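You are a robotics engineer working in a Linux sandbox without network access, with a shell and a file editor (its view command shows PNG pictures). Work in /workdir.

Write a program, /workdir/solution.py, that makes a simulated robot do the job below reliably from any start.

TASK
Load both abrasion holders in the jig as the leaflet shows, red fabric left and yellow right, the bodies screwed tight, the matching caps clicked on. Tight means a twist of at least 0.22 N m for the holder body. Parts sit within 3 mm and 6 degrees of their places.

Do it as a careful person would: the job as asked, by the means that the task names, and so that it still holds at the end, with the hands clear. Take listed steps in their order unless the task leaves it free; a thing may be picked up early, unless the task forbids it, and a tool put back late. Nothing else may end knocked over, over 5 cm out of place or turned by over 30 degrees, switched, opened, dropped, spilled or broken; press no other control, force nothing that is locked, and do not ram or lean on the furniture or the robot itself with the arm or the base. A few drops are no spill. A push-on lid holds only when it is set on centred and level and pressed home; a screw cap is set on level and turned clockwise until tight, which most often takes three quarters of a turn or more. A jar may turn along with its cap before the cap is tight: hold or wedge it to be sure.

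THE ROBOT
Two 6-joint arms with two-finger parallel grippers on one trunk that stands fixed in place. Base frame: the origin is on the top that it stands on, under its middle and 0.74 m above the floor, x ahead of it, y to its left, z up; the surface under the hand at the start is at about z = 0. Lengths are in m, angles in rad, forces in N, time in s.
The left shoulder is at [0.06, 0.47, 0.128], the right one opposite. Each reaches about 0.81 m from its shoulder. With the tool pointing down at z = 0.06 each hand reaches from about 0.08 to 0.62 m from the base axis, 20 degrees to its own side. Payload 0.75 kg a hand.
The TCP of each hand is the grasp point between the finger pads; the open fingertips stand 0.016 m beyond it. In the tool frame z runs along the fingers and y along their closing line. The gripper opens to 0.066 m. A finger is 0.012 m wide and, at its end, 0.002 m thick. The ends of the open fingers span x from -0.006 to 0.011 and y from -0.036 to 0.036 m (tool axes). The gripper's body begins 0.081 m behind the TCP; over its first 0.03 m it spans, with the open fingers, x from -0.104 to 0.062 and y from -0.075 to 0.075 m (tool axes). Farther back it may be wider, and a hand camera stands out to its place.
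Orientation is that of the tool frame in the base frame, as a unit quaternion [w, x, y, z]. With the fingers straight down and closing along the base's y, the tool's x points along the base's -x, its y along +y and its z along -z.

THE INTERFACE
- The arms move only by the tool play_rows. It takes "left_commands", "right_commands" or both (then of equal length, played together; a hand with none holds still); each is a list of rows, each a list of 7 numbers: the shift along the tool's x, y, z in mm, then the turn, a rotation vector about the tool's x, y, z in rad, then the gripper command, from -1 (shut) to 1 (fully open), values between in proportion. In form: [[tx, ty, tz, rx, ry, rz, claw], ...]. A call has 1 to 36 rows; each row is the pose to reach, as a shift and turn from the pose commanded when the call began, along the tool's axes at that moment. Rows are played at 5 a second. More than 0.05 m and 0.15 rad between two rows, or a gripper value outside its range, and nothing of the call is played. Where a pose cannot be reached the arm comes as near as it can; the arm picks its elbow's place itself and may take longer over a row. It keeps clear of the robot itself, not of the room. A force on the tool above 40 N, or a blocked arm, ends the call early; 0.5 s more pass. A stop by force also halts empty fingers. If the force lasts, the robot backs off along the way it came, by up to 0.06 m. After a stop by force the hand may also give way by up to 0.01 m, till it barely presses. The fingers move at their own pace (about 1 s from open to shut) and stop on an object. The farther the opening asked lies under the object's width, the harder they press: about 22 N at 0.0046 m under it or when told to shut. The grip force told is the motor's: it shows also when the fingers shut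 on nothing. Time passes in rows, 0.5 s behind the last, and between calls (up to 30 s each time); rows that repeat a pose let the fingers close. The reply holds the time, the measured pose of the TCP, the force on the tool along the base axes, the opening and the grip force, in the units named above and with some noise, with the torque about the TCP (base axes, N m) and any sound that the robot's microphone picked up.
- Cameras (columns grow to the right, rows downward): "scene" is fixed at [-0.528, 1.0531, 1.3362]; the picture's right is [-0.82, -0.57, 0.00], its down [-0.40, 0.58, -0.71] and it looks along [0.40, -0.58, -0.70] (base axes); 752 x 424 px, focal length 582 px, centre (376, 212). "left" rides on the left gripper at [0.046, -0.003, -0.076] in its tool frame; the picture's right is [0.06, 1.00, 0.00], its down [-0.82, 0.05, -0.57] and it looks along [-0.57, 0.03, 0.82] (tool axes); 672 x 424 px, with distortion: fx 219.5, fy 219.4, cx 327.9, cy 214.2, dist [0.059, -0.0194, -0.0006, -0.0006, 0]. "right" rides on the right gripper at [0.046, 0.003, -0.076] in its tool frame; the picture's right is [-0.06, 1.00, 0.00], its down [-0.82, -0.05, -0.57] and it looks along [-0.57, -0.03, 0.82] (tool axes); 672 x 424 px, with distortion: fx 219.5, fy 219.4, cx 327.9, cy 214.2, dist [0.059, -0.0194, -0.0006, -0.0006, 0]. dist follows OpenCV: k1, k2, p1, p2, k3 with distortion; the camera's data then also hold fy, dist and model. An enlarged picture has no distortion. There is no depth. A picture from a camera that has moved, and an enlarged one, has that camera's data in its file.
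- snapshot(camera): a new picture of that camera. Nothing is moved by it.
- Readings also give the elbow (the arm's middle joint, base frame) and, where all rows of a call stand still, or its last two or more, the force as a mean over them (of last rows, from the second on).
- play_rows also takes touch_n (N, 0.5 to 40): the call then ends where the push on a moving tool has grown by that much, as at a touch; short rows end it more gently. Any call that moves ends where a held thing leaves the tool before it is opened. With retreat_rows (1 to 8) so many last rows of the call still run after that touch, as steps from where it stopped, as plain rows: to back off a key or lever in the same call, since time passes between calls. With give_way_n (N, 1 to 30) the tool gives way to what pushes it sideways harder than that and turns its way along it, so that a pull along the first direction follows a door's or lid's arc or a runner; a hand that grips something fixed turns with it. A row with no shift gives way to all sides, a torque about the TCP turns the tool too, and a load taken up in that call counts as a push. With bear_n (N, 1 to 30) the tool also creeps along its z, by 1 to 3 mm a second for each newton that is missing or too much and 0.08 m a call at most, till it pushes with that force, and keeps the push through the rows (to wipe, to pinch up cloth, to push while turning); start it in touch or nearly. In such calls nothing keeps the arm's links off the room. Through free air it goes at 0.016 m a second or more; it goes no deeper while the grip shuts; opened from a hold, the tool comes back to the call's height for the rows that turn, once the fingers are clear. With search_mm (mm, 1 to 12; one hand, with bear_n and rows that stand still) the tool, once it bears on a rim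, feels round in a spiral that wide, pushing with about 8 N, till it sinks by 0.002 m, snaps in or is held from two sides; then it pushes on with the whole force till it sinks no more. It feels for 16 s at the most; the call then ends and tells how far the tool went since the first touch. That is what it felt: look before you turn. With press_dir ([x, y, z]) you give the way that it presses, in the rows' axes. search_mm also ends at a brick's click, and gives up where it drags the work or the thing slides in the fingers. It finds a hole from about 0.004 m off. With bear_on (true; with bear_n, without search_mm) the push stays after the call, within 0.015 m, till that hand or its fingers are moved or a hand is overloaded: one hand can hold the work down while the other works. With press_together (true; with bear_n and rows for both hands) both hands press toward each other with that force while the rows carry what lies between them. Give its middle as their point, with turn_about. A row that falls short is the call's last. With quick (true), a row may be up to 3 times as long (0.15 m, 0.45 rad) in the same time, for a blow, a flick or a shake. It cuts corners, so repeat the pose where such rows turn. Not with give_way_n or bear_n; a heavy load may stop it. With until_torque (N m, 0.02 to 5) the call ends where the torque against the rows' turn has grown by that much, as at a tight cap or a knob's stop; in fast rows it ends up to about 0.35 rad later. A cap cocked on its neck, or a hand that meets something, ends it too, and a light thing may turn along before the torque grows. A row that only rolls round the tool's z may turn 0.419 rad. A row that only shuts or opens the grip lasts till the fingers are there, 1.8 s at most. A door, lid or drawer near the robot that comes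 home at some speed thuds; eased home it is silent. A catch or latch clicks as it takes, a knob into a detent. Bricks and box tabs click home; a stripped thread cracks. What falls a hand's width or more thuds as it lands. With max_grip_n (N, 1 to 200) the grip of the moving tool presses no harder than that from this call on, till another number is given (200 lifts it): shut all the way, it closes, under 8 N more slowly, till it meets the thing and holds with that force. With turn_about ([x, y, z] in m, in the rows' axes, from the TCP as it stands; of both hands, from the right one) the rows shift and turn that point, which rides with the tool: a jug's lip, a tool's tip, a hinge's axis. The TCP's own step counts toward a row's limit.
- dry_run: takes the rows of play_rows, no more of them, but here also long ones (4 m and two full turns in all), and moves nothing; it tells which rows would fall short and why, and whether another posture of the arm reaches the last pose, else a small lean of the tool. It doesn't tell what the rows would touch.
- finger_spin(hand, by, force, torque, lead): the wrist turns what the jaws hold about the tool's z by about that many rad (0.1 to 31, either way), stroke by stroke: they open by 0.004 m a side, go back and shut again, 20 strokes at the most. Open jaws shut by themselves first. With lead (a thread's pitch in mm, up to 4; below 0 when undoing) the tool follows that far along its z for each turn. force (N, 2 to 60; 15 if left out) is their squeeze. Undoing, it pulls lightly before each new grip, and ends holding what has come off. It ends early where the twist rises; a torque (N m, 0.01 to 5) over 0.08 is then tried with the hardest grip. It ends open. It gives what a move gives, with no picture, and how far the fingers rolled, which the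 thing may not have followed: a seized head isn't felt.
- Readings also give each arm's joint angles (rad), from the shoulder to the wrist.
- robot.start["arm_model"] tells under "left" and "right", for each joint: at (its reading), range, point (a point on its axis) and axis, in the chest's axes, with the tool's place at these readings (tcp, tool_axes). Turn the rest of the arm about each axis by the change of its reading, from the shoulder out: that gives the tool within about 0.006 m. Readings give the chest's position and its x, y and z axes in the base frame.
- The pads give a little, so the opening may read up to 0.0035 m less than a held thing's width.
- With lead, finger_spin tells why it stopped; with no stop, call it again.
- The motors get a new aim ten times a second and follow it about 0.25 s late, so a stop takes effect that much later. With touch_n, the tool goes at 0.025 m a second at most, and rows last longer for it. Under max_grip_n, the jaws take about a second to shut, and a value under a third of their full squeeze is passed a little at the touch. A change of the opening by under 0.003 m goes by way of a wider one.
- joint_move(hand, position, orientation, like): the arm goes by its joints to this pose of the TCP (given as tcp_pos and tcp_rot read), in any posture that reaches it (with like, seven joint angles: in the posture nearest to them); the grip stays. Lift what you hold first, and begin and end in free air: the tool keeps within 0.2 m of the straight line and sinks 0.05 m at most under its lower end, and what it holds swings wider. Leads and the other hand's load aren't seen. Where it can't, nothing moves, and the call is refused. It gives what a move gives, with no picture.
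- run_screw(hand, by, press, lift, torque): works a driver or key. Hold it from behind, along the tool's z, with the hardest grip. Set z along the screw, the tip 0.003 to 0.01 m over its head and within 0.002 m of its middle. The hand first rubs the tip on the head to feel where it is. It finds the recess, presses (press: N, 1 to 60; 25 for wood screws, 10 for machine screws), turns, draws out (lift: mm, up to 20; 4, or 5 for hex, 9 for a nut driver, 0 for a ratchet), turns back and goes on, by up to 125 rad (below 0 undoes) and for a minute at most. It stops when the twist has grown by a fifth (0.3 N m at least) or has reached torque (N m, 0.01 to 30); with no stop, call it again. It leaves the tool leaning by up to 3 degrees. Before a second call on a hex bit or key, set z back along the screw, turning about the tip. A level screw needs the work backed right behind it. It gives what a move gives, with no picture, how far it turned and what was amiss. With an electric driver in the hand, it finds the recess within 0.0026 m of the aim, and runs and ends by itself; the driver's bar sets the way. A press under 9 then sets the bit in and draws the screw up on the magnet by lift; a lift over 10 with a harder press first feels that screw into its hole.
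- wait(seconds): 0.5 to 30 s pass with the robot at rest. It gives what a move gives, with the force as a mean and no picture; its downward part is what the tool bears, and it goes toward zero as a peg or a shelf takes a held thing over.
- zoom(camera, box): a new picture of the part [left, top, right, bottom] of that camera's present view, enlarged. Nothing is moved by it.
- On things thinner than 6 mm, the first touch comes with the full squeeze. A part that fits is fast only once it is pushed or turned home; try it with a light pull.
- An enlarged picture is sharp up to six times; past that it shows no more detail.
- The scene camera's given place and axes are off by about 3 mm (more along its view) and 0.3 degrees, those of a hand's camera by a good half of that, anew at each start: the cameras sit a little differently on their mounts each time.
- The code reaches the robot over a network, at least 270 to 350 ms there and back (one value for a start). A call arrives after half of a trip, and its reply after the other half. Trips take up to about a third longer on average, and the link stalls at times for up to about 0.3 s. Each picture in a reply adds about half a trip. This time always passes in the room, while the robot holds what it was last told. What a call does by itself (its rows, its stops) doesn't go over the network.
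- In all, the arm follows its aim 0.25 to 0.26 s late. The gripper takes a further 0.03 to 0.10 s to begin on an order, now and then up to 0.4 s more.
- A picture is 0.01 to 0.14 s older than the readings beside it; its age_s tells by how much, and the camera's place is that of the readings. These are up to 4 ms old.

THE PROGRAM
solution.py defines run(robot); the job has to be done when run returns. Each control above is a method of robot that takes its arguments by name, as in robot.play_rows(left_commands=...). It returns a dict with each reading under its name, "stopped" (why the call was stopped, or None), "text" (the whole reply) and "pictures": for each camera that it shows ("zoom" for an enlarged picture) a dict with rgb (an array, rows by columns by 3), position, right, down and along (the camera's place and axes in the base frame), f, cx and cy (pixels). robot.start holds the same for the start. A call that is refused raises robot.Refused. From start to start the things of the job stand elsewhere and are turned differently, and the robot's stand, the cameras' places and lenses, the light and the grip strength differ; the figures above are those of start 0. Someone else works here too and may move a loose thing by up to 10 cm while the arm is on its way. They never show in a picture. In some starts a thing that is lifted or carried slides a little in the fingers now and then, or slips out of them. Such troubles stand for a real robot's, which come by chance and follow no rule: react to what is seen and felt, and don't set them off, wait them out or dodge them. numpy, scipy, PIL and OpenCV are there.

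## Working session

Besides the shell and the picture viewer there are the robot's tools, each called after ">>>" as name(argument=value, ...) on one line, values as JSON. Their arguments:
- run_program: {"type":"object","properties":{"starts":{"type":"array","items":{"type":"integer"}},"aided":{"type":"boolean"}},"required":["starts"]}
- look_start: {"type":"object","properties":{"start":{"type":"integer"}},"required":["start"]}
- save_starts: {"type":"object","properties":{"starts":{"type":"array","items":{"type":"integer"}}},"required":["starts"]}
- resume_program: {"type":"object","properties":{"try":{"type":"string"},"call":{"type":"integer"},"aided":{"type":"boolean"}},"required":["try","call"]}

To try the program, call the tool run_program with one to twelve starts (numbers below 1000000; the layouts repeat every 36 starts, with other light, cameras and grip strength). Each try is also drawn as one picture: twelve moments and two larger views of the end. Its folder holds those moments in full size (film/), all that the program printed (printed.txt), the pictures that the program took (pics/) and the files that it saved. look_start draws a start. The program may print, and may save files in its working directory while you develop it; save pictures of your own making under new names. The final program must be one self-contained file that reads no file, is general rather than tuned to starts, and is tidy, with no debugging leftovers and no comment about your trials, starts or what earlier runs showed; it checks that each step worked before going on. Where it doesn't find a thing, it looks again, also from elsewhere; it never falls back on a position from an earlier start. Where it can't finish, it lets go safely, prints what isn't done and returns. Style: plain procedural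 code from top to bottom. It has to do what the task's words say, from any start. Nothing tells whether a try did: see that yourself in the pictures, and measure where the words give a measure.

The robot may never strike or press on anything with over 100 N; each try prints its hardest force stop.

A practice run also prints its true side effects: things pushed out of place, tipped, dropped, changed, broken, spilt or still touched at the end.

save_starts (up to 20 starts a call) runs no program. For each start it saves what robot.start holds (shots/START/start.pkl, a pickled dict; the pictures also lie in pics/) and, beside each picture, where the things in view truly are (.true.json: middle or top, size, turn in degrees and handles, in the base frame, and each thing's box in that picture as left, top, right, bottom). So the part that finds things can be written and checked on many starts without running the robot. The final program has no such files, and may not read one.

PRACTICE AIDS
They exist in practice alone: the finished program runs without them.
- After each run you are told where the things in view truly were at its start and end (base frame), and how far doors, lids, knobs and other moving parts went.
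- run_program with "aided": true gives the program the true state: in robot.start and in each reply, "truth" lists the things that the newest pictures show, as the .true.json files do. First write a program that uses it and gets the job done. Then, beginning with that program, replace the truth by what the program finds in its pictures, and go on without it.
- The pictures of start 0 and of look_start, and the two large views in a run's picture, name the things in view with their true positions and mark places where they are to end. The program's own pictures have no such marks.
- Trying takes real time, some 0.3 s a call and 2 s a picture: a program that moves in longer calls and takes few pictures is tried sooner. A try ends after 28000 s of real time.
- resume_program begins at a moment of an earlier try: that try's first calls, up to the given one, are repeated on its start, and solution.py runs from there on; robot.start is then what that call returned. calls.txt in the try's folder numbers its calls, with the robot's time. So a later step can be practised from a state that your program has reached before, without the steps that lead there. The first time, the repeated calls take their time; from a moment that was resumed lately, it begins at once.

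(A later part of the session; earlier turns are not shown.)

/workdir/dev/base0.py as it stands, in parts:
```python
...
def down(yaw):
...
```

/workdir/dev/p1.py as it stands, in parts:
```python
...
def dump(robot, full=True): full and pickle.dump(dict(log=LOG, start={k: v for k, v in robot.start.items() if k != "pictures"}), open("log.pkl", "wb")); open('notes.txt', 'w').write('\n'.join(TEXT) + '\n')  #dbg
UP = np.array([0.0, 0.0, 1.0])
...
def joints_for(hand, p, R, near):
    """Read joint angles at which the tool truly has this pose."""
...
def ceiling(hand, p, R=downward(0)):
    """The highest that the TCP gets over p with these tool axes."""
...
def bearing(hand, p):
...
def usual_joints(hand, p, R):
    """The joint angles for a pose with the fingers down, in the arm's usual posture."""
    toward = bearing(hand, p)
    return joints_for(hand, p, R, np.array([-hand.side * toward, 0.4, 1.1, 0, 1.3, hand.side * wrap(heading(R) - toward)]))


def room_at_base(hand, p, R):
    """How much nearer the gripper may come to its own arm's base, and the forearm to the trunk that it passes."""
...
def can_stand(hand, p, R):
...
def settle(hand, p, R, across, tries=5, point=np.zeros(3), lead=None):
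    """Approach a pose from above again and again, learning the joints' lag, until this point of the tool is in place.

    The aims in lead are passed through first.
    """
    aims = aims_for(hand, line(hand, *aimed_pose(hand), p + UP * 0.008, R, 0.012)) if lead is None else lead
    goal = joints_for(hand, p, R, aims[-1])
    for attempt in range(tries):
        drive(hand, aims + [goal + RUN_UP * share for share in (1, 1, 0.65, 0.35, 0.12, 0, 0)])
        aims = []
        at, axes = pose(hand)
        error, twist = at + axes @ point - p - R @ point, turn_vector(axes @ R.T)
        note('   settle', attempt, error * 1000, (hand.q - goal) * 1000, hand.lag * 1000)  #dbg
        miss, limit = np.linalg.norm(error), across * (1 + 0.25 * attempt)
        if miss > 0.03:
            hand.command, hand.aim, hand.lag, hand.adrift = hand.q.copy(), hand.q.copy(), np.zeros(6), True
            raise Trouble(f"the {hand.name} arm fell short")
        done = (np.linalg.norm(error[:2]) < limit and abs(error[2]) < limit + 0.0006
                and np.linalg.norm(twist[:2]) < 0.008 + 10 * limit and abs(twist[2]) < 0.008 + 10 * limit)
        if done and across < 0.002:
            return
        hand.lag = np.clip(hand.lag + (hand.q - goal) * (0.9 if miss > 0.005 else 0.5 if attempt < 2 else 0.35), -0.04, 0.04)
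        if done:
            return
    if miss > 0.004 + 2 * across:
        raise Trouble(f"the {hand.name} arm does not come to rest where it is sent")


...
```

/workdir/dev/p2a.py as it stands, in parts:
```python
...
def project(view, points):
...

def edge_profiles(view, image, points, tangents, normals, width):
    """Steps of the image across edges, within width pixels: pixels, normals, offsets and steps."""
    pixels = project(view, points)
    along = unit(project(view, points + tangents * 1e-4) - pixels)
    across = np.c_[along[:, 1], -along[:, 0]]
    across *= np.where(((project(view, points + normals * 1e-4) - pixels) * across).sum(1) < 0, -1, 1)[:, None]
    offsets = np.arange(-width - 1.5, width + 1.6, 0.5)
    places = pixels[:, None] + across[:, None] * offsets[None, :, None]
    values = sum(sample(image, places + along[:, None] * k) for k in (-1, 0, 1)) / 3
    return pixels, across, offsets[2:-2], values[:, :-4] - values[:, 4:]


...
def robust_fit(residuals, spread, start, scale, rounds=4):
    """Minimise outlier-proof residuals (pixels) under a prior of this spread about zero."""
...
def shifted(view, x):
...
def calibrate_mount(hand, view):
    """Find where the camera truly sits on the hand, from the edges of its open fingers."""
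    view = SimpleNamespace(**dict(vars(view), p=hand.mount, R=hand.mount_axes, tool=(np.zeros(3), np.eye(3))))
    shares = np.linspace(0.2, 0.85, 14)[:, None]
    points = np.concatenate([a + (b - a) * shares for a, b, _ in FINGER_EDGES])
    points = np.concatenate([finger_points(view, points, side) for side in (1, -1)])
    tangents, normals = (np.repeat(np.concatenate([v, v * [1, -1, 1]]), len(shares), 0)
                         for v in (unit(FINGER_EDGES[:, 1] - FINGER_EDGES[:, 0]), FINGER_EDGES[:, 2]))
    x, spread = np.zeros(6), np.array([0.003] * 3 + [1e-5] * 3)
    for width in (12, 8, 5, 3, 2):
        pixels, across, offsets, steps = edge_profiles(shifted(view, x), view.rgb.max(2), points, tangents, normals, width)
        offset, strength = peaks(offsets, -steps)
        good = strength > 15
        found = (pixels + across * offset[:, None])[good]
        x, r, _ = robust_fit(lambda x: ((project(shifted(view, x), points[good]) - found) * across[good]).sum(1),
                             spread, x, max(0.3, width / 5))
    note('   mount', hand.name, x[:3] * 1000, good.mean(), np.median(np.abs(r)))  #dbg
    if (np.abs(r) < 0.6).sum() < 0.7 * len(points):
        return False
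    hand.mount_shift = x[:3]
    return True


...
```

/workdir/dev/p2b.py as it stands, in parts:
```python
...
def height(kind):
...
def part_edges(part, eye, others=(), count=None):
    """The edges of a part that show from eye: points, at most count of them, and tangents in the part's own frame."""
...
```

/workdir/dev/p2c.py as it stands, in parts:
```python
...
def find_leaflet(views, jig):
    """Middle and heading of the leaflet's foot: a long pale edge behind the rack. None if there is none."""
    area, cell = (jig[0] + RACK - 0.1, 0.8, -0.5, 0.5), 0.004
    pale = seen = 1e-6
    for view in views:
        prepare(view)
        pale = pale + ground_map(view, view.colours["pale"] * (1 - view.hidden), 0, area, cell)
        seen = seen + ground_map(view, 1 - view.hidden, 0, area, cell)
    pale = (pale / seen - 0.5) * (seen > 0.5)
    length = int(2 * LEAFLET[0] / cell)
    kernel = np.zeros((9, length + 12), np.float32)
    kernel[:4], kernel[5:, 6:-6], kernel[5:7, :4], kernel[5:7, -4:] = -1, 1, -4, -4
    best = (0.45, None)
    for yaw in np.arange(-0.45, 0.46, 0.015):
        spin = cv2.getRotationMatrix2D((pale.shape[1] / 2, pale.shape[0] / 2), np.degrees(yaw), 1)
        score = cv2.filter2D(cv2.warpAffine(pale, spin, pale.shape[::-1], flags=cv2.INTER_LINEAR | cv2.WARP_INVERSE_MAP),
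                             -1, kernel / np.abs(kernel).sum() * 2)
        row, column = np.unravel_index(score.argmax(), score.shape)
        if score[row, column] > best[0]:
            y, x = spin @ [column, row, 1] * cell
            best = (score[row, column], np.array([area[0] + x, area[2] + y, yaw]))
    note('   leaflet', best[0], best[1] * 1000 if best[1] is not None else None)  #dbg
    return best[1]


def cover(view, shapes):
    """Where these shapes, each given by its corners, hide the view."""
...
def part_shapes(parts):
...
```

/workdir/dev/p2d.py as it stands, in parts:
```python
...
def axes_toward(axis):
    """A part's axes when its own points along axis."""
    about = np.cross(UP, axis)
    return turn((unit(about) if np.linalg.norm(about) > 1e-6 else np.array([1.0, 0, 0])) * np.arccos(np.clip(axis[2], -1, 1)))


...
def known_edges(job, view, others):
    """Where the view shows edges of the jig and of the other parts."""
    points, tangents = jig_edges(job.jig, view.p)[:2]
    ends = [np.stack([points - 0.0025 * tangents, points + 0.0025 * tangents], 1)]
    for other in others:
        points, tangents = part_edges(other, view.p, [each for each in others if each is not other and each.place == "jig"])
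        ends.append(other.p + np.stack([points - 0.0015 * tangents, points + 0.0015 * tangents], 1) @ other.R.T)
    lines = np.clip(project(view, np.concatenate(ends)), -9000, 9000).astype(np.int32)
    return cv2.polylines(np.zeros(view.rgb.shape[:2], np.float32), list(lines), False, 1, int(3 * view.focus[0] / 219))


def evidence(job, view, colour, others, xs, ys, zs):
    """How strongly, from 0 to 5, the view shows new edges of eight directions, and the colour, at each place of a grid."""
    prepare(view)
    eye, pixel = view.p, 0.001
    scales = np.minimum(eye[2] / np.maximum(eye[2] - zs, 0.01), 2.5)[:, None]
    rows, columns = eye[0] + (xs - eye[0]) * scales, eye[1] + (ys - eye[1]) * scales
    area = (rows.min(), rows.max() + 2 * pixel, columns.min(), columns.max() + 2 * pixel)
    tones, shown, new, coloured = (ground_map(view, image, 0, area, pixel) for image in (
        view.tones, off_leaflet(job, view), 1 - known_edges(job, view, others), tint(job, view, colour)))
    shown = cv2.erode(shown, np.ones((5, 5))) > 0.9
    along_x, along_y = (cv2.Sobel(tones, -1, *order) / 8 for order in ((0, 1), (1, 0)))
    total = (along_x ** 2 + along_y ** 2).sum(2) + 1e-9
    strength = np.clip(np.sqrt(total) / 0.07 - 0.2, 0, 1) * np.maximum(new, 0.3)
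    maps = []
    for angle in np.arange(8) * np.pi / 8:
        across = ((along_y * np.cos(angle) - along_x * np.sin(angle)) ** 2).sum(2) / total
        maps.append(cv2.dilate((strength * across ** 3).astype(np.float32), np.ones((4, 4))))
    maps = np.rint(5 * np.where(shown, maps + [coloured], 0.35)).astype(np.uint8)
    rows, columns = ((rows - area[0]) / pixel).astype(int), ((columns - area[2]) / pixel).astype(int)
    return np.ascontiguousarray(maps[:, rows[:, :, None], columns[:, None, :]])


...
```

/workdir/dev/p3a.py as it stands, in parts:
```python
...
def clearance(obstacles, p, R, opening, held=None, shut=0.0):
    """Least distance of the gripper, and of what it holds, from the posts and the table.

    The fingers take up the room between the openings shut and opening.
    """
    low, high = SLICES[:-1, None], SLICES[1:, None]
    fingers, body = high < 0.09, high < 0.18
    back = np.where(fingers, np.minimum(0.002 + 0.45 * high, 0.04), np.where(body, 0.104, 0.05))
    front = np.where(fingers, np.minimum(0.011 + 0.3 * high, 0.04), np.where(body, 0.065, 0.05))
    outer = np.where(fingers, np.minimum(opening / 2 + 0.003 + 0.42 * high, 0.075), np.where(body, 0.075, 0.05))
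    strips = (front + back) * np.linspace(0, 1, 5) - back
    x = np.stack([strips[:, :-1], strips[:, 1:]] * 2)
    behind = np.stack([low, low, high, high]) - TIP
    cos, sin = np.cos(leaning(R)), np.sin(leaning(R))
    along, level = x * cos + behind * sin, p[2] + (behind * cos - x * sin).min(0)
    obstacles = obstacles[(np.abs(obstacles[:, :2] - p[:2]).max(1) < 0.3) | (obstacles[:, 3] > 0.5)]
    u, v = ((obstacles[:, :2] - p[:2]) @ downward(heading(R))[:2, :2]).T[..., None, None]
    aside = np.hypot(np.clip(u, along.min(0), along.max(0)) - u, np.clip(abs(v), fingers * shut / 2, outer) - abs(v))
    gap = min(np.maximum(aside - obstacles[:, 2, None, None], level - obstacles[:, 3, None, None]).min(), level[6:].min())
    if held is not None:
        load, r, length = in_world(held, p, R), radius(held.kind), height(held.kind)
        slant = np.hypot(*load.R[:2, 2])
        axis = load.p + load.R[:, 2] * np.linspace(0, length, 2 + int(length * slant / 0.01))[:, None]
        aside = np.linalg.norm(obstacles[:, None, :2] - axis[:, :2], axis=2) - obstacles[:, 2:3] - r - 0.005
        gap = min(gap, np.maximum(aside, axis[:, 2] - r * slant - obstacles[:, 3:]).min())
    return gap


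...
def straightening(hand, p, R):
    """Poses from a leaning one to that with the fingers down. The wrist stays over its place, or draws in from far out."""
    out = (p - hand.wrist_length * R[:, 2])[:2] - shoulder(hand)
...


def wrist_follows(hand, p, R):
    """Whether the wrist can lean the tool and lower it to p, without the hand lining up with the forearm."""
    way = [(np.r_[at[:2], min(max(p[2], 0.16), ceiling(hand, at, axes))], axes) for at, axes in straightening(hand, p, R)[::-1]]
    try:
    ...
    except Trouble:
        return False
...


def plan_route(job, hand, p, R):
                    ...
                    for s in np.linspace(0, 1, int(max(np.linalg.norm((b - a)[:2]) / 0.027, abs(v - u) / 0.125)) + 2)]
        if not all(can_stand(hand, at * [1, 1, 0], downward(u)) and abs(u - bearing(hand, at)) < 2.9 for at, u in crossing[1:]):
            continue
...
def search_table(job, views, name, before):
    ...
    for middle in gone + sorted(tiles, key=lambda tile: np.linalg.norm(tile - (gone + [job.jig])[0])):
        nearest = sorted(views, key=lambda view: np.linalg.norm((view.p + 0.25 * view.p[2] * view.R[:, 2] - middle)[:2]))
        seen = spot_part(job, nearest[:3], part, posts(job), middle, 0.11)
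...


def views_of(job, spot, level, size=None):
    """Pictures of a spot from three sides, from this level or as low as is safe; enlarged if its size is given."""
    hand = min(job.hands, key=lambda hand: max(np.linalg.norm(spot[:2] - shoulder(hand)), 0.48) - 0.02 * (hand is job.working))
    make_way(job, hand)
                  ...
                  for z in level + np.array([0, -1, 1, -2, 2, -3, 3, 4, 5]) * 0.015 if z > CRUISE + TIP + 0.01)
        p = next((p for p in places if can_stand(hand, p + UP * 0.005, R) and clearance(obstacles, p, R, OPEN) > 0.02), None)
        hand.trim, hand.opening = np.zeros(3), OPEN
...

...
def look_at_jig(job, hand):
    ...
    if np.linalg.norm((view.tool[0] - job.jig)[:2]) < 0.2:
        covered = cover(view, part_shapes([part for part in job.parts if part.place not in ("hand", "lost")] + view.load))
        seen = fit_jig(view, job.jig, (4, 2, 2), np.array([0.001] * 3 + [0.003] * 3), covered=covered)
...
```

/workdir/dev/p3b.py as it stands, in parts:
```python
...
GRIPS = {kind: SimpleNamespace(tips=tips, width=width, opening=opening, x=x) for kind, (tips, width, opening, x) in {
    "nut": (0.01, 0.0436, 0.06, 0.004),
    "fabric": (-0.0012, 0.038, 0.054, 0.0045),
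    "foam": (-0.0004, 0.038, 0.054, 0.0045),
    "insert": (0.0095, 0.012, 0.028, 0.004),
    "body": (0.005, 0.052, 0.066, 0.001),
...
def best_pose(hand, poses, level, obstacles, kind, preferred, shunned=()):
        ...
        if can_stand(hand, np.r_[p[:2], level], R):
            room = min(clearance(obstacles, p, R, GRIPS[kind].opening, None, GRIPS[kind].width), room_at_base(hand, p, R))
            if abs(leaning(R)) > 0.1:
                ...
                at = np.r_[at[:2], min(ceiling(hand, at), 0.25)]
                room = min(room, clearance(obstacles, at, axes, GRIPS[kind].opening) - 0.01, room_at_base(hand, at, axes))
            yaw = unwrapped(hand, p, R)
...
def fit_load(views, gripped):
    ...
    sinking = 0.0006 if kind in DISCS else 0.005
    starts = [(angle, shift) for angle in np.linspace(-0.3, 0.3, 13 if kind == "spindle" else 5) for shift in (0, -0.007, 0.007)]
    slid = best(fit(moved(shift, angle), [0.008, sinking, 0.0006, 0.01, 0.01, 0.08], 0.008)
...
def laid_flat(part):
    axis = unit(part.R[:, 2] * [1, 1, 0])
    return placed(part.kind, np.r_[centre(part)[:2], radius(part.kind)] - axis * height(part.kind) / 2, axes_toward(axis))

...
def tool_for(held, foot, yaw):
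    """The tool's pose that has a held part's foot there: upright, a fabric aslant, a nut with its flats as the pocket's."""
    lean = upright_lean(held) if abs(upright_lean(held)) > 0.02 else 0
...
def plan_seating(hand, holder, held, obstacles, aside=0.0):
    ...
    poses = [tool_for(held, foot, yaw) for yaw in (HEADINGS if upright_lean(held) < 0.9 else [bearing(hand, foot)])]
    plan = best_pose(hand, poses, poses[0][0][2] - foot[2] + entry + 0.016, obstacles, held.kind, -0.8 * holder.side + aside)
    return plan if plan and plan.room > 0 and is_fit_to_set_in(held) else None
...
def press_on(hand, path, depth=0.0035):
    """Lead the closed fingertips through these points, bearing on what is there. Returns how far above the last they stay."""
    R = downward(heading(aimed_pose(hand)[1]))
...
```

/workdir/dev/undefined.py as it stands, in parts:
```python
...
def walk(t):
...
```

```bash
cd /workdir/dev; cat p2b.py | grep -v "#dbg$"
```

```text
# ---------------------------------------------------------------- the parts in pictures

# Half section of each kind of part as (radius, height) in millimetres. The nut's base is a hexagon.
SECTIONS = {kind: np.array(corners) / 1000 for kind, corners in {
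    "nut": [(14.3, 0), (25, 0), (25, 8), (22, 8), (22, 13), (20.4, 13.9), (19.6, 13), (19.6, 2.4), (14.3, 2)],
    "fabric": [(0, 0.3), (18.9, 0.3), (18.9, 1.8), (0, 1.8)],
    "foam": [(0, 0.4), (18.9, 0.4), (18.9, 3.9), (0, 3.9)],
    "insert": [(0, 0.4), (19.1, 0.4), (19.1, 5.7), (18.25, 6.7), (6, 6.7), (6, 16.4), (4.65, 18.4), (0, 18.4)],
    "body": [(5.1, 1.4), (25.7, 1.4), (25.7, 15.3), (10.9, 16.1), (10.9, 40.4), (6.1, 41), (5.1, 39.9)],
    "spindle": [(0, 0), (4.95, 0), (4.95, 49.5), (8.9, 49.5), (8.9, 53), (4.9, 54.3), (4.9, 90.4), (3.8, 92.2), (0, 92.2)],
    "weight": [(5.35, 0.9), (25.85, 0.9), (25.85, 22.5), (24.85, 23.6), (6.35, 23.6), (5.35, 22.5)],
    "cap": [(5, 0.1), (8.85, 0.1), (8.85, 14.2), (7.85, 15.9), (0, 15.9), (0, 10), (5, 10)],
}.items()}
RASTERS = {kind: cv2.erode(cv2.fillPoly(np.zeros((960, 280), np.float32), [np.int32(section * 1e4 + [0, 5])], 1),
                           np.ones((5, 5))) for kind, section in SECTIONS.items()}


def radius(kind):
    return 0.029 if kind == "nut" else SECTIONS[kind][:, 0].max()


def height(kind):
    return SECTIONS[kind][:, 1].max()


def placed(kind, p, R=np.eye(3)):
    """A part with the middle of its foot at p."""
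    return SimpleNamespace(kind=kind, p=np.array(p, float), R=R)


def is_inside(solid, points):
    local = (points - solid.p) @ solid.R
    r = np.hypot(local[..., 0], local[..., 1])
    if solid.kind == "nut":
        flats = np.abs(local[..., :2] @ np.array([[1, 0.5, -0.5], [0, 0.866, 0.866]])).max(-1)
        r = np.where(r > 0.023, np.maximum(flats, 0.023), r)
    return sample(RASTERS[solid.kind], np.stack([r * 1e4 + 0.5, local[..., 2] * 1e4 + 5.5], -1)) > 0.5


def is_hidden(points, eye, solids):
    rays = points[:, None] + unit(eye - points)[:, None] * (0.0006 + 0.11 * np.linspace(0, 1, 90) ** 1.7)[:, None]
    return np.any([is_inside(solid, rays).any(1) for solid in solids], 0)


def part_edges(part, eye, others=(), count=None):
    """The edges of a part that show from eye: points, at most count of them, and tangents in the part's own frame."""
    section, local = SECTIONS[part.kind], (eye - part.p) @ part.R
    points, tangents = [], []

    def add_line(a, b, spacing):
        count = max(3, int(np.linalg.norm(b - a) / spacing))
        points.append(a + (b - a) * ((np.arange(count) + 0.8) / (count + 0.6))[:, None])
        tangents.append(np.tile(unit(b - a), (count, 1)))

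    for (r, z), (next_r, next_z) in zip(section, np.roll(section, -1, 0)):
        if part.kind == "nut" and r == 0.025:
            corners = np.c_[hexagon(r), np.full(6, z)]
            for a, b in zip(corners, np.roll(corners, -1, 0)):
                add_line(a, b, 0.002)
        elif r > 0:
            angles = np.linspace(0, 2 * np.pi, max(32, int(r * 2200)), endpoint=False)
            points.append(np.c_[r * np.cos(angles), r * np.sin(angles), np.full_like(angles, z)])
            tangents.append(np.c_[-np.sin(angles), np.cos(angles), 0 * angles])
            if next_r == r and next_z > z + 0.005 and np.hypot(*local[:2]) > r:
                for sign in (1, -1):
                    angle = np.arctan2(local[1], local[0]) + sign * np.arccos(r / np.hypot(*local[:2]))
                    add_line(*np.array([[r * np.cos(angle), r * np.sin(angle), level] for level in (z, next_z)]), 0.004)
    points, tangents = np.concatenate(points), np.concatenate(tangents)
    if count is not None:
        some = np.linspace(0, len(points) - 1, 2 * count).astype(int)
        points, tangents = points[some], tangents[some]
    shown = np.flatnonzero(~is_hidden(part.p + points @ part.R.T, eye, [part, *others]))
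    if count is not None and len(shown) > count:
        shown = shown[np.linspace(0, len(shown) - 1, count).astype(int)]
    return points[shown], tangents[shown]


def prepare(view):
    """Add to a view what the fits need: its tones, what the fingers hide, and its colours against the mat's."""
    if hasattr(view, "tones"):
        return
    view.tones = cv2.GaussianBlur(np.log(view.rgb + 15), (0, 0), 0.7)
    view.hidden = finger_mask(view)
    light = view.tones[..., 1]
    red, blue = view.tones[..., 0] - light, view.tones[..., 2] - light
    mat = (view.hidden == 0) & (red < -0.09) & (blue < -0.01)
    if mat.sum() < 500:
        mat = view.hidden == 0
    light, red, blue = (channel - np.median(channel[mat][::7]) for channel in (light, red, blue))

    def ramp(values, zero, one):
        return np.clip((values - zero) / (one - zero), 0, 1)

    grey = ramp(red, 0.06, 0.13) * ramp(red, 0.5, 0.4) * ramp(blue, -0.18, -0.08) * ramp(blue, 0.4, 0.3)
    view.brass = ramp(view.tones[..., 0] - view.tones[..., 2], 0.15, 0.45)
    warm = ramp(red, 0.04, 0.12) * ramp(red, 0.75, 0.6)
    view.colours = {"red": ramp(red, 0.45, 0.7),
                    "yellow": warm * ramp(blue, -0.08, -0.2),
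                    "glossy yellow": warm * ramp(blue - 0.4 * np.maximum(light, 0), -0.07, -0.17),
                    "pale": grey * ramp(light, -0.5, -0.25),
                    "black": np.maximum(grey * ramp(light, 0.5, 0.0), ramp(light, -0.4, -0.7) * ramp(red, 0.5, 0.4))}


def free_edges(view, part, others, floor):
    """The part's edges that show in the view: points in the part's frame, and tangents in the world."""
    prepare(view)
    points, tangents = part_edges(part, view.p, others)
    world = part.p + points @ part.R.T
    pixels = project(view, world)
    free = in_picture(view, pixels) & (world[:, 2] > floor)
    if free.any():
        free &= sample(view.hidden, pixels[None])[0] < 0.1
    return points[free], tangents[free] @ part.R.T


def centre(part):
    return part.p + part.R[:, 2] * height(part.kind) / 2


def pixels_per_metre(view, part):
    return view.focus[0] / max((centre(part) - view.p) @ view.R[:, 2], 0.05)


def edge_matches(views, part, others, floor):
    """How well the pictures bear out each of the part's edge points at this pose, from 0 to 1."""
    matches = []
    for view in views:
        points, tangents = free_edges(view, part, others, floor)
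        if len(points):
            leeway = max(0.5, np.round(0.0005 * pixels_per_metre(view, part)) / 2)
            offsets, steps = edge_profiles(view, view.tones, part.p + points @ part.R.T, tangents, tangents,
                                           3 * leeway + 0.5)[2:]
            strength = np.linalg.norm(steps, axis=2)
            on_edge = strength[:, np.abs(offsets) <= leeway].max(1)
            matches += list(np.minimum(on_edge / 0.25, 1) * (on_edge / (strength.max(1) + 1e-6)) ** 2)
    return matches


def turn_of_flats(views, nut):
    """By how much a nut has to be turned about its axis for its hexagon to match the brass in the pictures."""
    def match(yaw):
        total = 0.0
        for view in views:
            points, _, normals = prism_outline(hexagon(0.025, yaw), 0, 0.008, (view.p - nut.p) @ nut.R, spacing=0.002)
            sides = points + normals * np.array([-0.0012, -0.0005, 0.0005, 0.0012])[:, None, None]
            pixels = project(view, nut.p + sides @ nut.R.T)
            total += ([1, 1, -1, -1] @ sample(view.brass, pixels) * (sample(view.hidden, pixels) < 0.1).all(0)).sum()
        return total

    rough = max(np.arange(-10, 10) * np.pi / 60, key=match)
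    return max(rough + np.arange(-4, 5) * 0.01, key=match)


def fit_part(views, part, spread, search, others=(), axes=np.eye(3), pivot=None, floor=-1.0):
    """Fit a part's edges to the pictures, starting from its pose. The result also holds its support.

    spread is how far it may have shifted along, and turned about, the columns of axes; the shifts are
    searched as far as search. What lies under the level floor is taken to be hidden.
    """
    pivot = centre(part) if pivot is None else pivot
    spread = np.maximum(spread, 1e-6)
    x, spin = np.zeros(6), np.eye(3)
    scale = np.mean([pixels_per_metre(view, part) for view in views])

    def moved(x):
        R = turn(axes @ x[3:])
        return placed(part.kind, pivot + R @ (part.p - pivot) + axes @ x[:3], R @ part.R @ spin)

    def profiles(x, width):
        start, edges, strengths = moved(x), [], []
        for view in views:
            points, tangents = free_edges(view, start, others, floor)
            if len(points):
                pixels, across, offsets, steps = edge_profiles(view, view.tones, start.p + points @ start.R.T,
                                                               tangents, tangents, width)
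                edges.append((view, points, pixels, across))
                strengths.append(np.linalg.norm(steps, axis=2))
        if sum(map(len, strengths)) < 15:
            raise Trouble("a part is out of sight")

        def shifts(x):
            at = moved(x)
            return np.concatenate([((project(view, at.p + points @ at.R.T) - pixels) * across).sum(1)
                                   for view, points, pixels, across in edges])

        return offsets, np.concatenate(strengths), shifts

    try:
        for reach in (search, search / 3):
            offsets, strength, shifts = profiles(x, int(np.clip(1.8 * reach * scale, 3, 120)))
            slope = np.stack([shifts(x + 1e-4 * np.eye(6)[i]) / 1e-4 for i in range(3)])
            strength = cv2.GaussianBlur(np.minimum(strength, 0.35), (0, 1), max(0.5, reach * scale / 7))
            counts = np.minimum(3 * spread[:3] / reach, 1) * [12, 12, 6]
            grid = np.stack(np.meshgrid(*[np.arange(-int(n), int(n) + 1) * reach / 12 for n in counts]), -1).reshape(-1, 3)
            columns = np.clip(np.rint((grid @ slope - offsets[0]) * 2).astype(int), 0, len(offsets) - 1)
            scores = strength[np.arange(len(strength)), columns].mean(1)
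            x[:3] += grid[(scores * (1 - 0.02 * (((x[:3] + grid) / spread[:3]) ** 2).sum(1))).argmax()]
        if part.kind == "nut":
            spin = turn(UP * turn_of_flats(views, moved(x)))
        for width in (0.0009, 0.0006, 0.0004):
            width = max(1.5, np.round(width * scale * 2) / 2)
            offsets, strength, shifts = profiles(x, width)
            offset, peak = peaks(offsets, strength, np.exp(-(offsets[1:-1] / width) ** 2))
            x = robust_fit(lambda x: (shifts(x) - offset)[peak > 0.07], spread, x, width / 3, 2)[0]
    except Trouble:
        x = np.zeros(6)
    fitted = moved(x)
    matches = edge_matches(views, fitted, others, floor)
    fitted.support, fitted.edges = np.mean(matches) if len(matches) >= 15 else 0.0, len(matches)
    return fitted
```

```bash
cd /workdir/dev; python build.py final OUT=/tmp/before.py; cat > /tmp/e.py <<'E'
import glob
def rep(old,new):
    hits=[f for f in ('p1.py','p2a.py','p2b.py','p2c.py','p2d.py','p3a.py','p3b.py') if old in open(f).read()]
    assert len(hits)==1 and open(hits[0]).read().count(old)==1,(old,hits)
    s=open(hits[0]).read(); open(hits[0],'w').write(s.replace(old,new))
def brk(a,b,ind): rep(a+' '+b,a+'\n'+' '*ind+b)
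brk("return joints_for(hand, p, R,","np.array([-hand.side * toward",22)
brk("(0.9 if miss > 0.005 else 0.5 if attempt < 2 else 0.35),","-0.04, 0.04)",27)
brk("edge_profiles(shifted(view, x), view.rgb.max(2),","points, tangents, normals, width)",55)
rep("robust_fit(lambda x: ((project(shifted(view, x), points[good]) - found) * across[good]).sum(1),\n"+" "*43,
    "robust_fit(\n                lambda x: ((project(shifted(view, x), points[good]) - found) * across[good]).sum(1),\n"+" "*16)
brk("(4.9, 54.3), (4.9, 90.4),","(3.8, 92.2), (0, 92.2)]",16)
brk("reach / 12 for n in counts]),","-1).reshape(-1, 3)",28)
brk("cv2.warpAffine(pale, spin, pale.shape[::-1],","flags=cv2.INTER_LINEAR",44)
brk("np.array([1.0, 0, 0]))","* np.arccos(np.clip(axis[2], -1, 1)))",16)
brk("points, tangents = part_edges(other, view.p,","[each for each in others",38)
rep("How strongly, from 0 to 5, the view shows new edges of eight directions, and the colour, at each place of a grid.","How strongly (0 to 5) the view shows new edges of eight directions, and the colour, at each place of a grid.")
brk("level - obstacles[:, 3, None, None]).min(),","level[6:].min())",14)
rep("Poses from a leaning one to that with the fingers down. The wrist stays over its place, or draws in from far out.","Poses from a leaning one to that with the fingers down. The wrist keeps its place, or draws in from far out.")
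brk("ceiling(hand, at, axes))], axes)","for at, axes in straightening(hand, p, R)[::-1]]",11)
brk("abs(u - bearing(hand, at)) < 2.9","for at, u in crossing[1:]):",19)
brk("nearest = sorted(views,","key=lambda view: np.linalg.norm((view.p + 0.25",25)
brk("hand = min(job.hands,","key=lambda hand: max(np.linalg.norm(spot[:2]",15)
brk("p = next((p for p in places","if can_stand(hand, p + UP * 0.005, R)",18)
brk("covered = cover(view, part_shapes([part for part in job.parts if part.place not in (\"hand\", \"lost\")]","+ view.load))",42)
brk("None, GRIPS[kind].width),","room_at_base(hand, p, R))",23)
brk("GRIPS[kind].opening) - 0.01,","room_at_base(hand, at, axes))",27)
brk("13 if kind == \"spindle\" else 5)","for shift in (0, -0.007, 0.007)]",14)
brk("axis * height(part.kind) / 2,","axes_toward(axis))",18)
rep("The tool's pose that has a held part's foot there: upright, a fabric aslant, a nut with its flats as the pocket's.","The tool's pose with a held part's foot there: upright, a fabric aslant, a nut with its flats as the pocket's.")
brk("entry + 0.016, obstacles, held.kind,","-0.8 * holder.side + aside)",21)
rep("Lead the closed fingertips through these points, bearing on what is there. Returns how far above the last they stay.","Lead the shut fingertips along a path, bearing on what is there. Returns how far above its end they stay.")
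E
python /tmp/e.py; python build.py final; awk 'length>120 {print FNR": "length": "$0}' ../solution.py
python - <<'E'
import ast
def norm(f):
    t=ast.parse(open(f).read())
    for n in ast.walk(t):
        if isinstance(n,(ast.FunctionDef,ast.ClassDef,ast.Module)) and ast.get_docstring(n): n.body[0].value.value=''
    return ast.dump(t)
print('same code:',norm('/tmp/before.py')==norm('/workdir/solution.py'))
E
grep -n "dbg\|pickle\|open(\|truth\|note(" ../solution.py; cp ../solution.py final_035.py
```

```text
2405 lines
2408 lines
533: 123:         x, r, information = robust_fit(lambda x: ((project(shifted(view, x), points[good]) - found) * across[good]).sum(1),
612: 123:     "spindle": [(0, 0), (4.95, 0), (4.95, 49.5), (8.9, 49.5), (8.9, 53), (4.9, 54.3), (4.9, 90.4), (3.8, 92.2), (0, 92.2)],
796: 123:             grid = np.stack(np.meshgrid(*[np.arange(-int(n), int(n) + 1) * reach / 12 for n in counts]), -1).reshape(-1, 3)
872: 121:         score = cv2.filter2D(cv2.warpAffine(pale, spin, pale.shape[::-1], flags=cv2.INTER_LINEAR | cv2.WARP_INVERSE_MAP),
1100: 126:     return turn((unit(about) if np.linalg.norm(about) > 1e-6 else np.array([1.0, 0, 0])) * np.arccos(np.clip(axis[2], -1, 1)))
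1144: 124:         points, tangents = part_edges(other, view.p, [each for each in others if each is not other and each.place == "jig"])
1151: 123:     """How strongly, from 0 to 5, the view shows new edges of eight directions, and the colour, at each place of a grid."""
1305: 122:     gap = min(np.maximum(aside - obstacles[:, 2, None, None], level - obstacles[:, 3, None, None]).min(), level[6:].min())
1320: 123:     """Poses from a leaning one to that with the fingers down. The wrist stays over its place, or draws in from far out."""
1331: 128:     way = [(np.r_[at[:2], min(max(p[2], 0.16), ceiling(hand, at, axes))], axes) for at, axes in straightening(hand, p, R)[::-1]]
1356: 128:         if not all(can_stand(hand, at * [1, 1, 0], downward(u)) and abs(u - bearing(hand, at)) < 2.9 for at, u in crossing[1:]):
1519: 121:         nearest = sorted(views, key=lambda view: np.linalg.norm((view.p + 0.25 * view.p[2] * view.R[:, 2] - middle)[:2]))
1531: 127:     hand = min(job.hands, key=lambda hand: max(np.linalg.norm(spot[:2] - shoulder(hand)), 0.48) - 0.02 * (hand is job.working))
1538: 125:         p = next((p for p in places if can_stand(hand, p + UP * 0.005, R) and clearance(obstacles, p, R, OPEN) > 0.02), None)
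1575: 122:         covered = cover(view, part_shapes([part for part in job.parts if part.place not in ("hand", "lost")] + view.load))
1687: 122:             room = min(clearance(obstacles, p, R, GRIPS[kind].opening, None, GRIPS[kind].width), room_at_base(hand, p, R))
1691: 122:                 room = min(room, clearance(obstacles, at, axes, GRIPS[kind].opening) - 0.01, room_at_base(hand, at, axes))
1832: 129:     starts = [(angle, shift) for angle in np.linspace(-0.3, 0.3, 13 if kind == "spindle" else 5) for shift in (0, -0.007, 0.007)]
1899: 122:     return placed(part.kind, np.r_[centre(part)[:2], radius(part.kind)] - axis * height(part.kind) / 2, axes_toward(axis))
1959: 124:     """The tool's pose that has a held part's foot there: upright, a fabric aslant, a nut with its flats as the pocket's."""
1982: 125:     plan = best_pose(hand, poses, poses[0][0][2] - foot[2] + entry + 0.016, obstacles, held.kind, -0.8 * holder.side + aside)
2122: 126:     """Lead the closed fingertips through these points, bearing on what is there. Returns how far above the last they stay."""
same code: TrueTraceback (most recent call last):
  File "/tmp/e.py", line 10, in <module>
    rep("robust_fit(lambda x: ((project(shifted(view, x), points[good]) - found) * across[good]).sum(1),\n"+" "*43,
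    ~~~^^^^^^^^^^^^^^^^^^^^^^^^^^^^^^^^^^^^^^^^^^^^^^^^^^^^^^^^^^^^^^^^^^^^^^^^^^^^^^^^^^^^^^^^^^^^^^^^^^^^^^^^^^^^
        "robust_fit(\n                lambda x: ((project(shifted(view, x), points[good]) - found) * across[good]).sum(1),\n"+" "*16)
        ^^^^^^^^^^^^^^^^^^^^^^^^^^^^^^^^^^^^^^^^^^^^^^^^^^^^^^^^^^^^^^^^^^^^^^^^^^^^^^^^^^^^^^^^^^^^^^^^^^^^^^^^^^^^^^^^^^^^^^^^^^^^^
  File "/tmp/e.py", line 4, in rep
    assert len(hits)==1 and open(hits[0]).read().count(old)==1,(old,hits)
           ^^^^^^^^^^^^^^^^^^^^^^^^^^^^^^^^^^^^^^^^^^^^^^^^^^^
AssertionError: ('robust_fit(lambda x: ((project(shifted(view, x), points[good]) - found) * across[good]).sum(1),\n                                           ', [])
```

```bash
cd /workdir/dev; sed -n 533,535p ../solution.py; python - <<'E'
s=open('/tmp/e.py').read().split('\n')
head=s[:6]; rest=s[11:]
new='''rep("robust_fit(lambda x: ((project(shifted(view, x), points[good]) - found) * across[good]).sum(1),\\n"+" "*39,
    "robust_fit(\\n            lambda x: ((project(shifted(view, x), points[good]) - found) * across[good]).sum(1),\\n"+" "*12)'''
open('/tmp/e2.py','w').write('\n'.join(head+[new]+rest))
E
python /tmp/e2.py; python build.py final; awk 'length>120 {print FNR": "length": "$0}' ../solution.py
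python - <<'E'
import ast
def norm(f):
    t=ast.parse(open(f).read())
    for n in ast.walk(t):
        if isinstance(n,(ast.FunctionDef,ast.ClassDef,ast.Module)) and ast.get_docstring(n): n.body[0].value.value=''
    return ast.dump(t)
print('same code:',norm('/tmp/before.py')==norm('/workdir/solution.py'))
E
diff /tmp/before.py ../solution.py | grep '^>' | cut -c1-130; grep -n "dbg\|pickle\|open(\|truth\|note(" ../solution.py; cp ../solution.py final_035.py
```

```text
        x, r, information = robust_fit(lambda x: ((project(shifted(view, x), points[good]) - found) * across[good]).sum(1),
                                       spread, x, max(0.35, width / 5))
    share = (np.abs(r) < 0.7).sum() / free.sum()
2426 lines
same code: True
>     return joints_for(hand, p, R,
>                       np.array([-hand.side * toward, 0.4, 1.1, 0, 1.3, hand.side * wrap(heading(R) - toward)]))
>         hand.lag = np.clip(hand.lag + (hand.q - goal) * (0.9 if miss > 0.005 else 0.5 if attempt < 2 else 0.35),
>                            -0.04, 0.04)
>         pixels, across, offsets, steps = edge_profiles(shifted(view, x), view.rgb.max(2),
>                                                        points, tangents, normals, width)
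>         x, r, information = robust_fit(
>             lambda x: ((project(shifted(view, x), points[good]) - found) * across[good]).sum(1),
>             spread, x, max(0.35, width / 5))
>     "spindle": [(0, 0), (4.95, 0), (4.95, 49.5), (8.9, 49.5), (8.9, 53), (4.9, 54.3), (4.9, 90.4),
>                 (3.8, 92.2), (0, 92.2)],
>             grid = np.stack(np.meshgrid(*[np.arange(-int(n), int(n) + 1) * reach / 12 for n in counts]),
>                             -1).reshape(-1, 3)
>         score = cv2.filter2D(cv2.warpAffine(pale, spin, pale.shape[::-1],
>                                             flags=cv2.INTER_LINEAR | cv2.WARP_INVERSE_MAP),
>     return turn((unit(about) if np.linalg.norm(about) > 1e-6 else np.array([1.0, 0, 0]))
>                 * np.arccos(np.clip(axis[2], -1, 1)))
>         points, tangents = part_edges(other, view.p,
>                                       [each for each in others if each is not other and each.place == "jig"])
>     """How strongly (0 to 5) the view shows new edges of eight directions, and the colour, at each place of a grid."""
>     gap = min(np.maximum(aside - obstacles[:, 2, None, None], level - obstacles[:, 3, None, None]).min(),
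>               level[6:].min())
>     """Poses from a leaning one to that with the fingers down. The wrist keeps its place, or draws in from far out."""
>     way = [(np.r_[at[:2], min(max(p[2], 0.16), ceiling(hand, at, axes))], axes)
>            for at, axes in straightening(hand, p, R)[::-1]]
>         if not all(can_stand(hand, at * [1, 1, 0], downward(u)) and abs(u - bearing(hand, at)) < 2.9
>                    for at, u in crossing[1:]):
>         nearest = sorted(views,
>                          key=lambda view: np.linalg.norm((view.p + 0.25 * view.p[2] * view.R[:, 2] - middle)[:2]))
>     hand = min(job.hands,
>                key=lambda hand: max(np.linalg.norm(spot[:2] - shoulder(hand)), 0.48) - 0.02 * (hand is job.working))
>         p = next((p for p in places
>                   if can_stand(hand, p + UP * 0.005, R) and clearance(obstacles, p, R, OPEN) > 0.02), None)
>         covered = cover(view, part_shapes([part for part in job.parts if part.place not in ("hand", "lost")]
>                                           + view.load))
>             room = min(clearance(obstacles, p, R, GRIPS[kind].opening, None, GRIPS[kind].width),
>                        room_at_base(hand, p, R))
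>                 room = min(room, clearance(obstacles, at, axes, GRIPS[kind].opening) - 0.01,
>                            room_at_base(hand, at, axes))
>     starts = [(angle, shift) for angle in np.linspace(-0.3, 0.3, 13 if kind == "spindle" else 5)
>               for shift in (0, -0.007, 0.007)]
>     return placed(part.kind, np.r_[centre(part)[:2], radius(part.kind)] - axis * height(part.kind) / 2,
>                   axes_toward(axis))
>     """The tool's pose with a held part's foot there: upright, a fabric aslant, a nut with its flats as the pocket's."""
>     plan = best_pose(hand, poses, poses[0][0][2] - foot[2] + entry + 0.016, obstacles, held.kind,
>                      -0.8 * holder.side + aside)
>     """Lead the shut fingertips along a path, bearing on what is there. Returns how far above its end they stay."""
```

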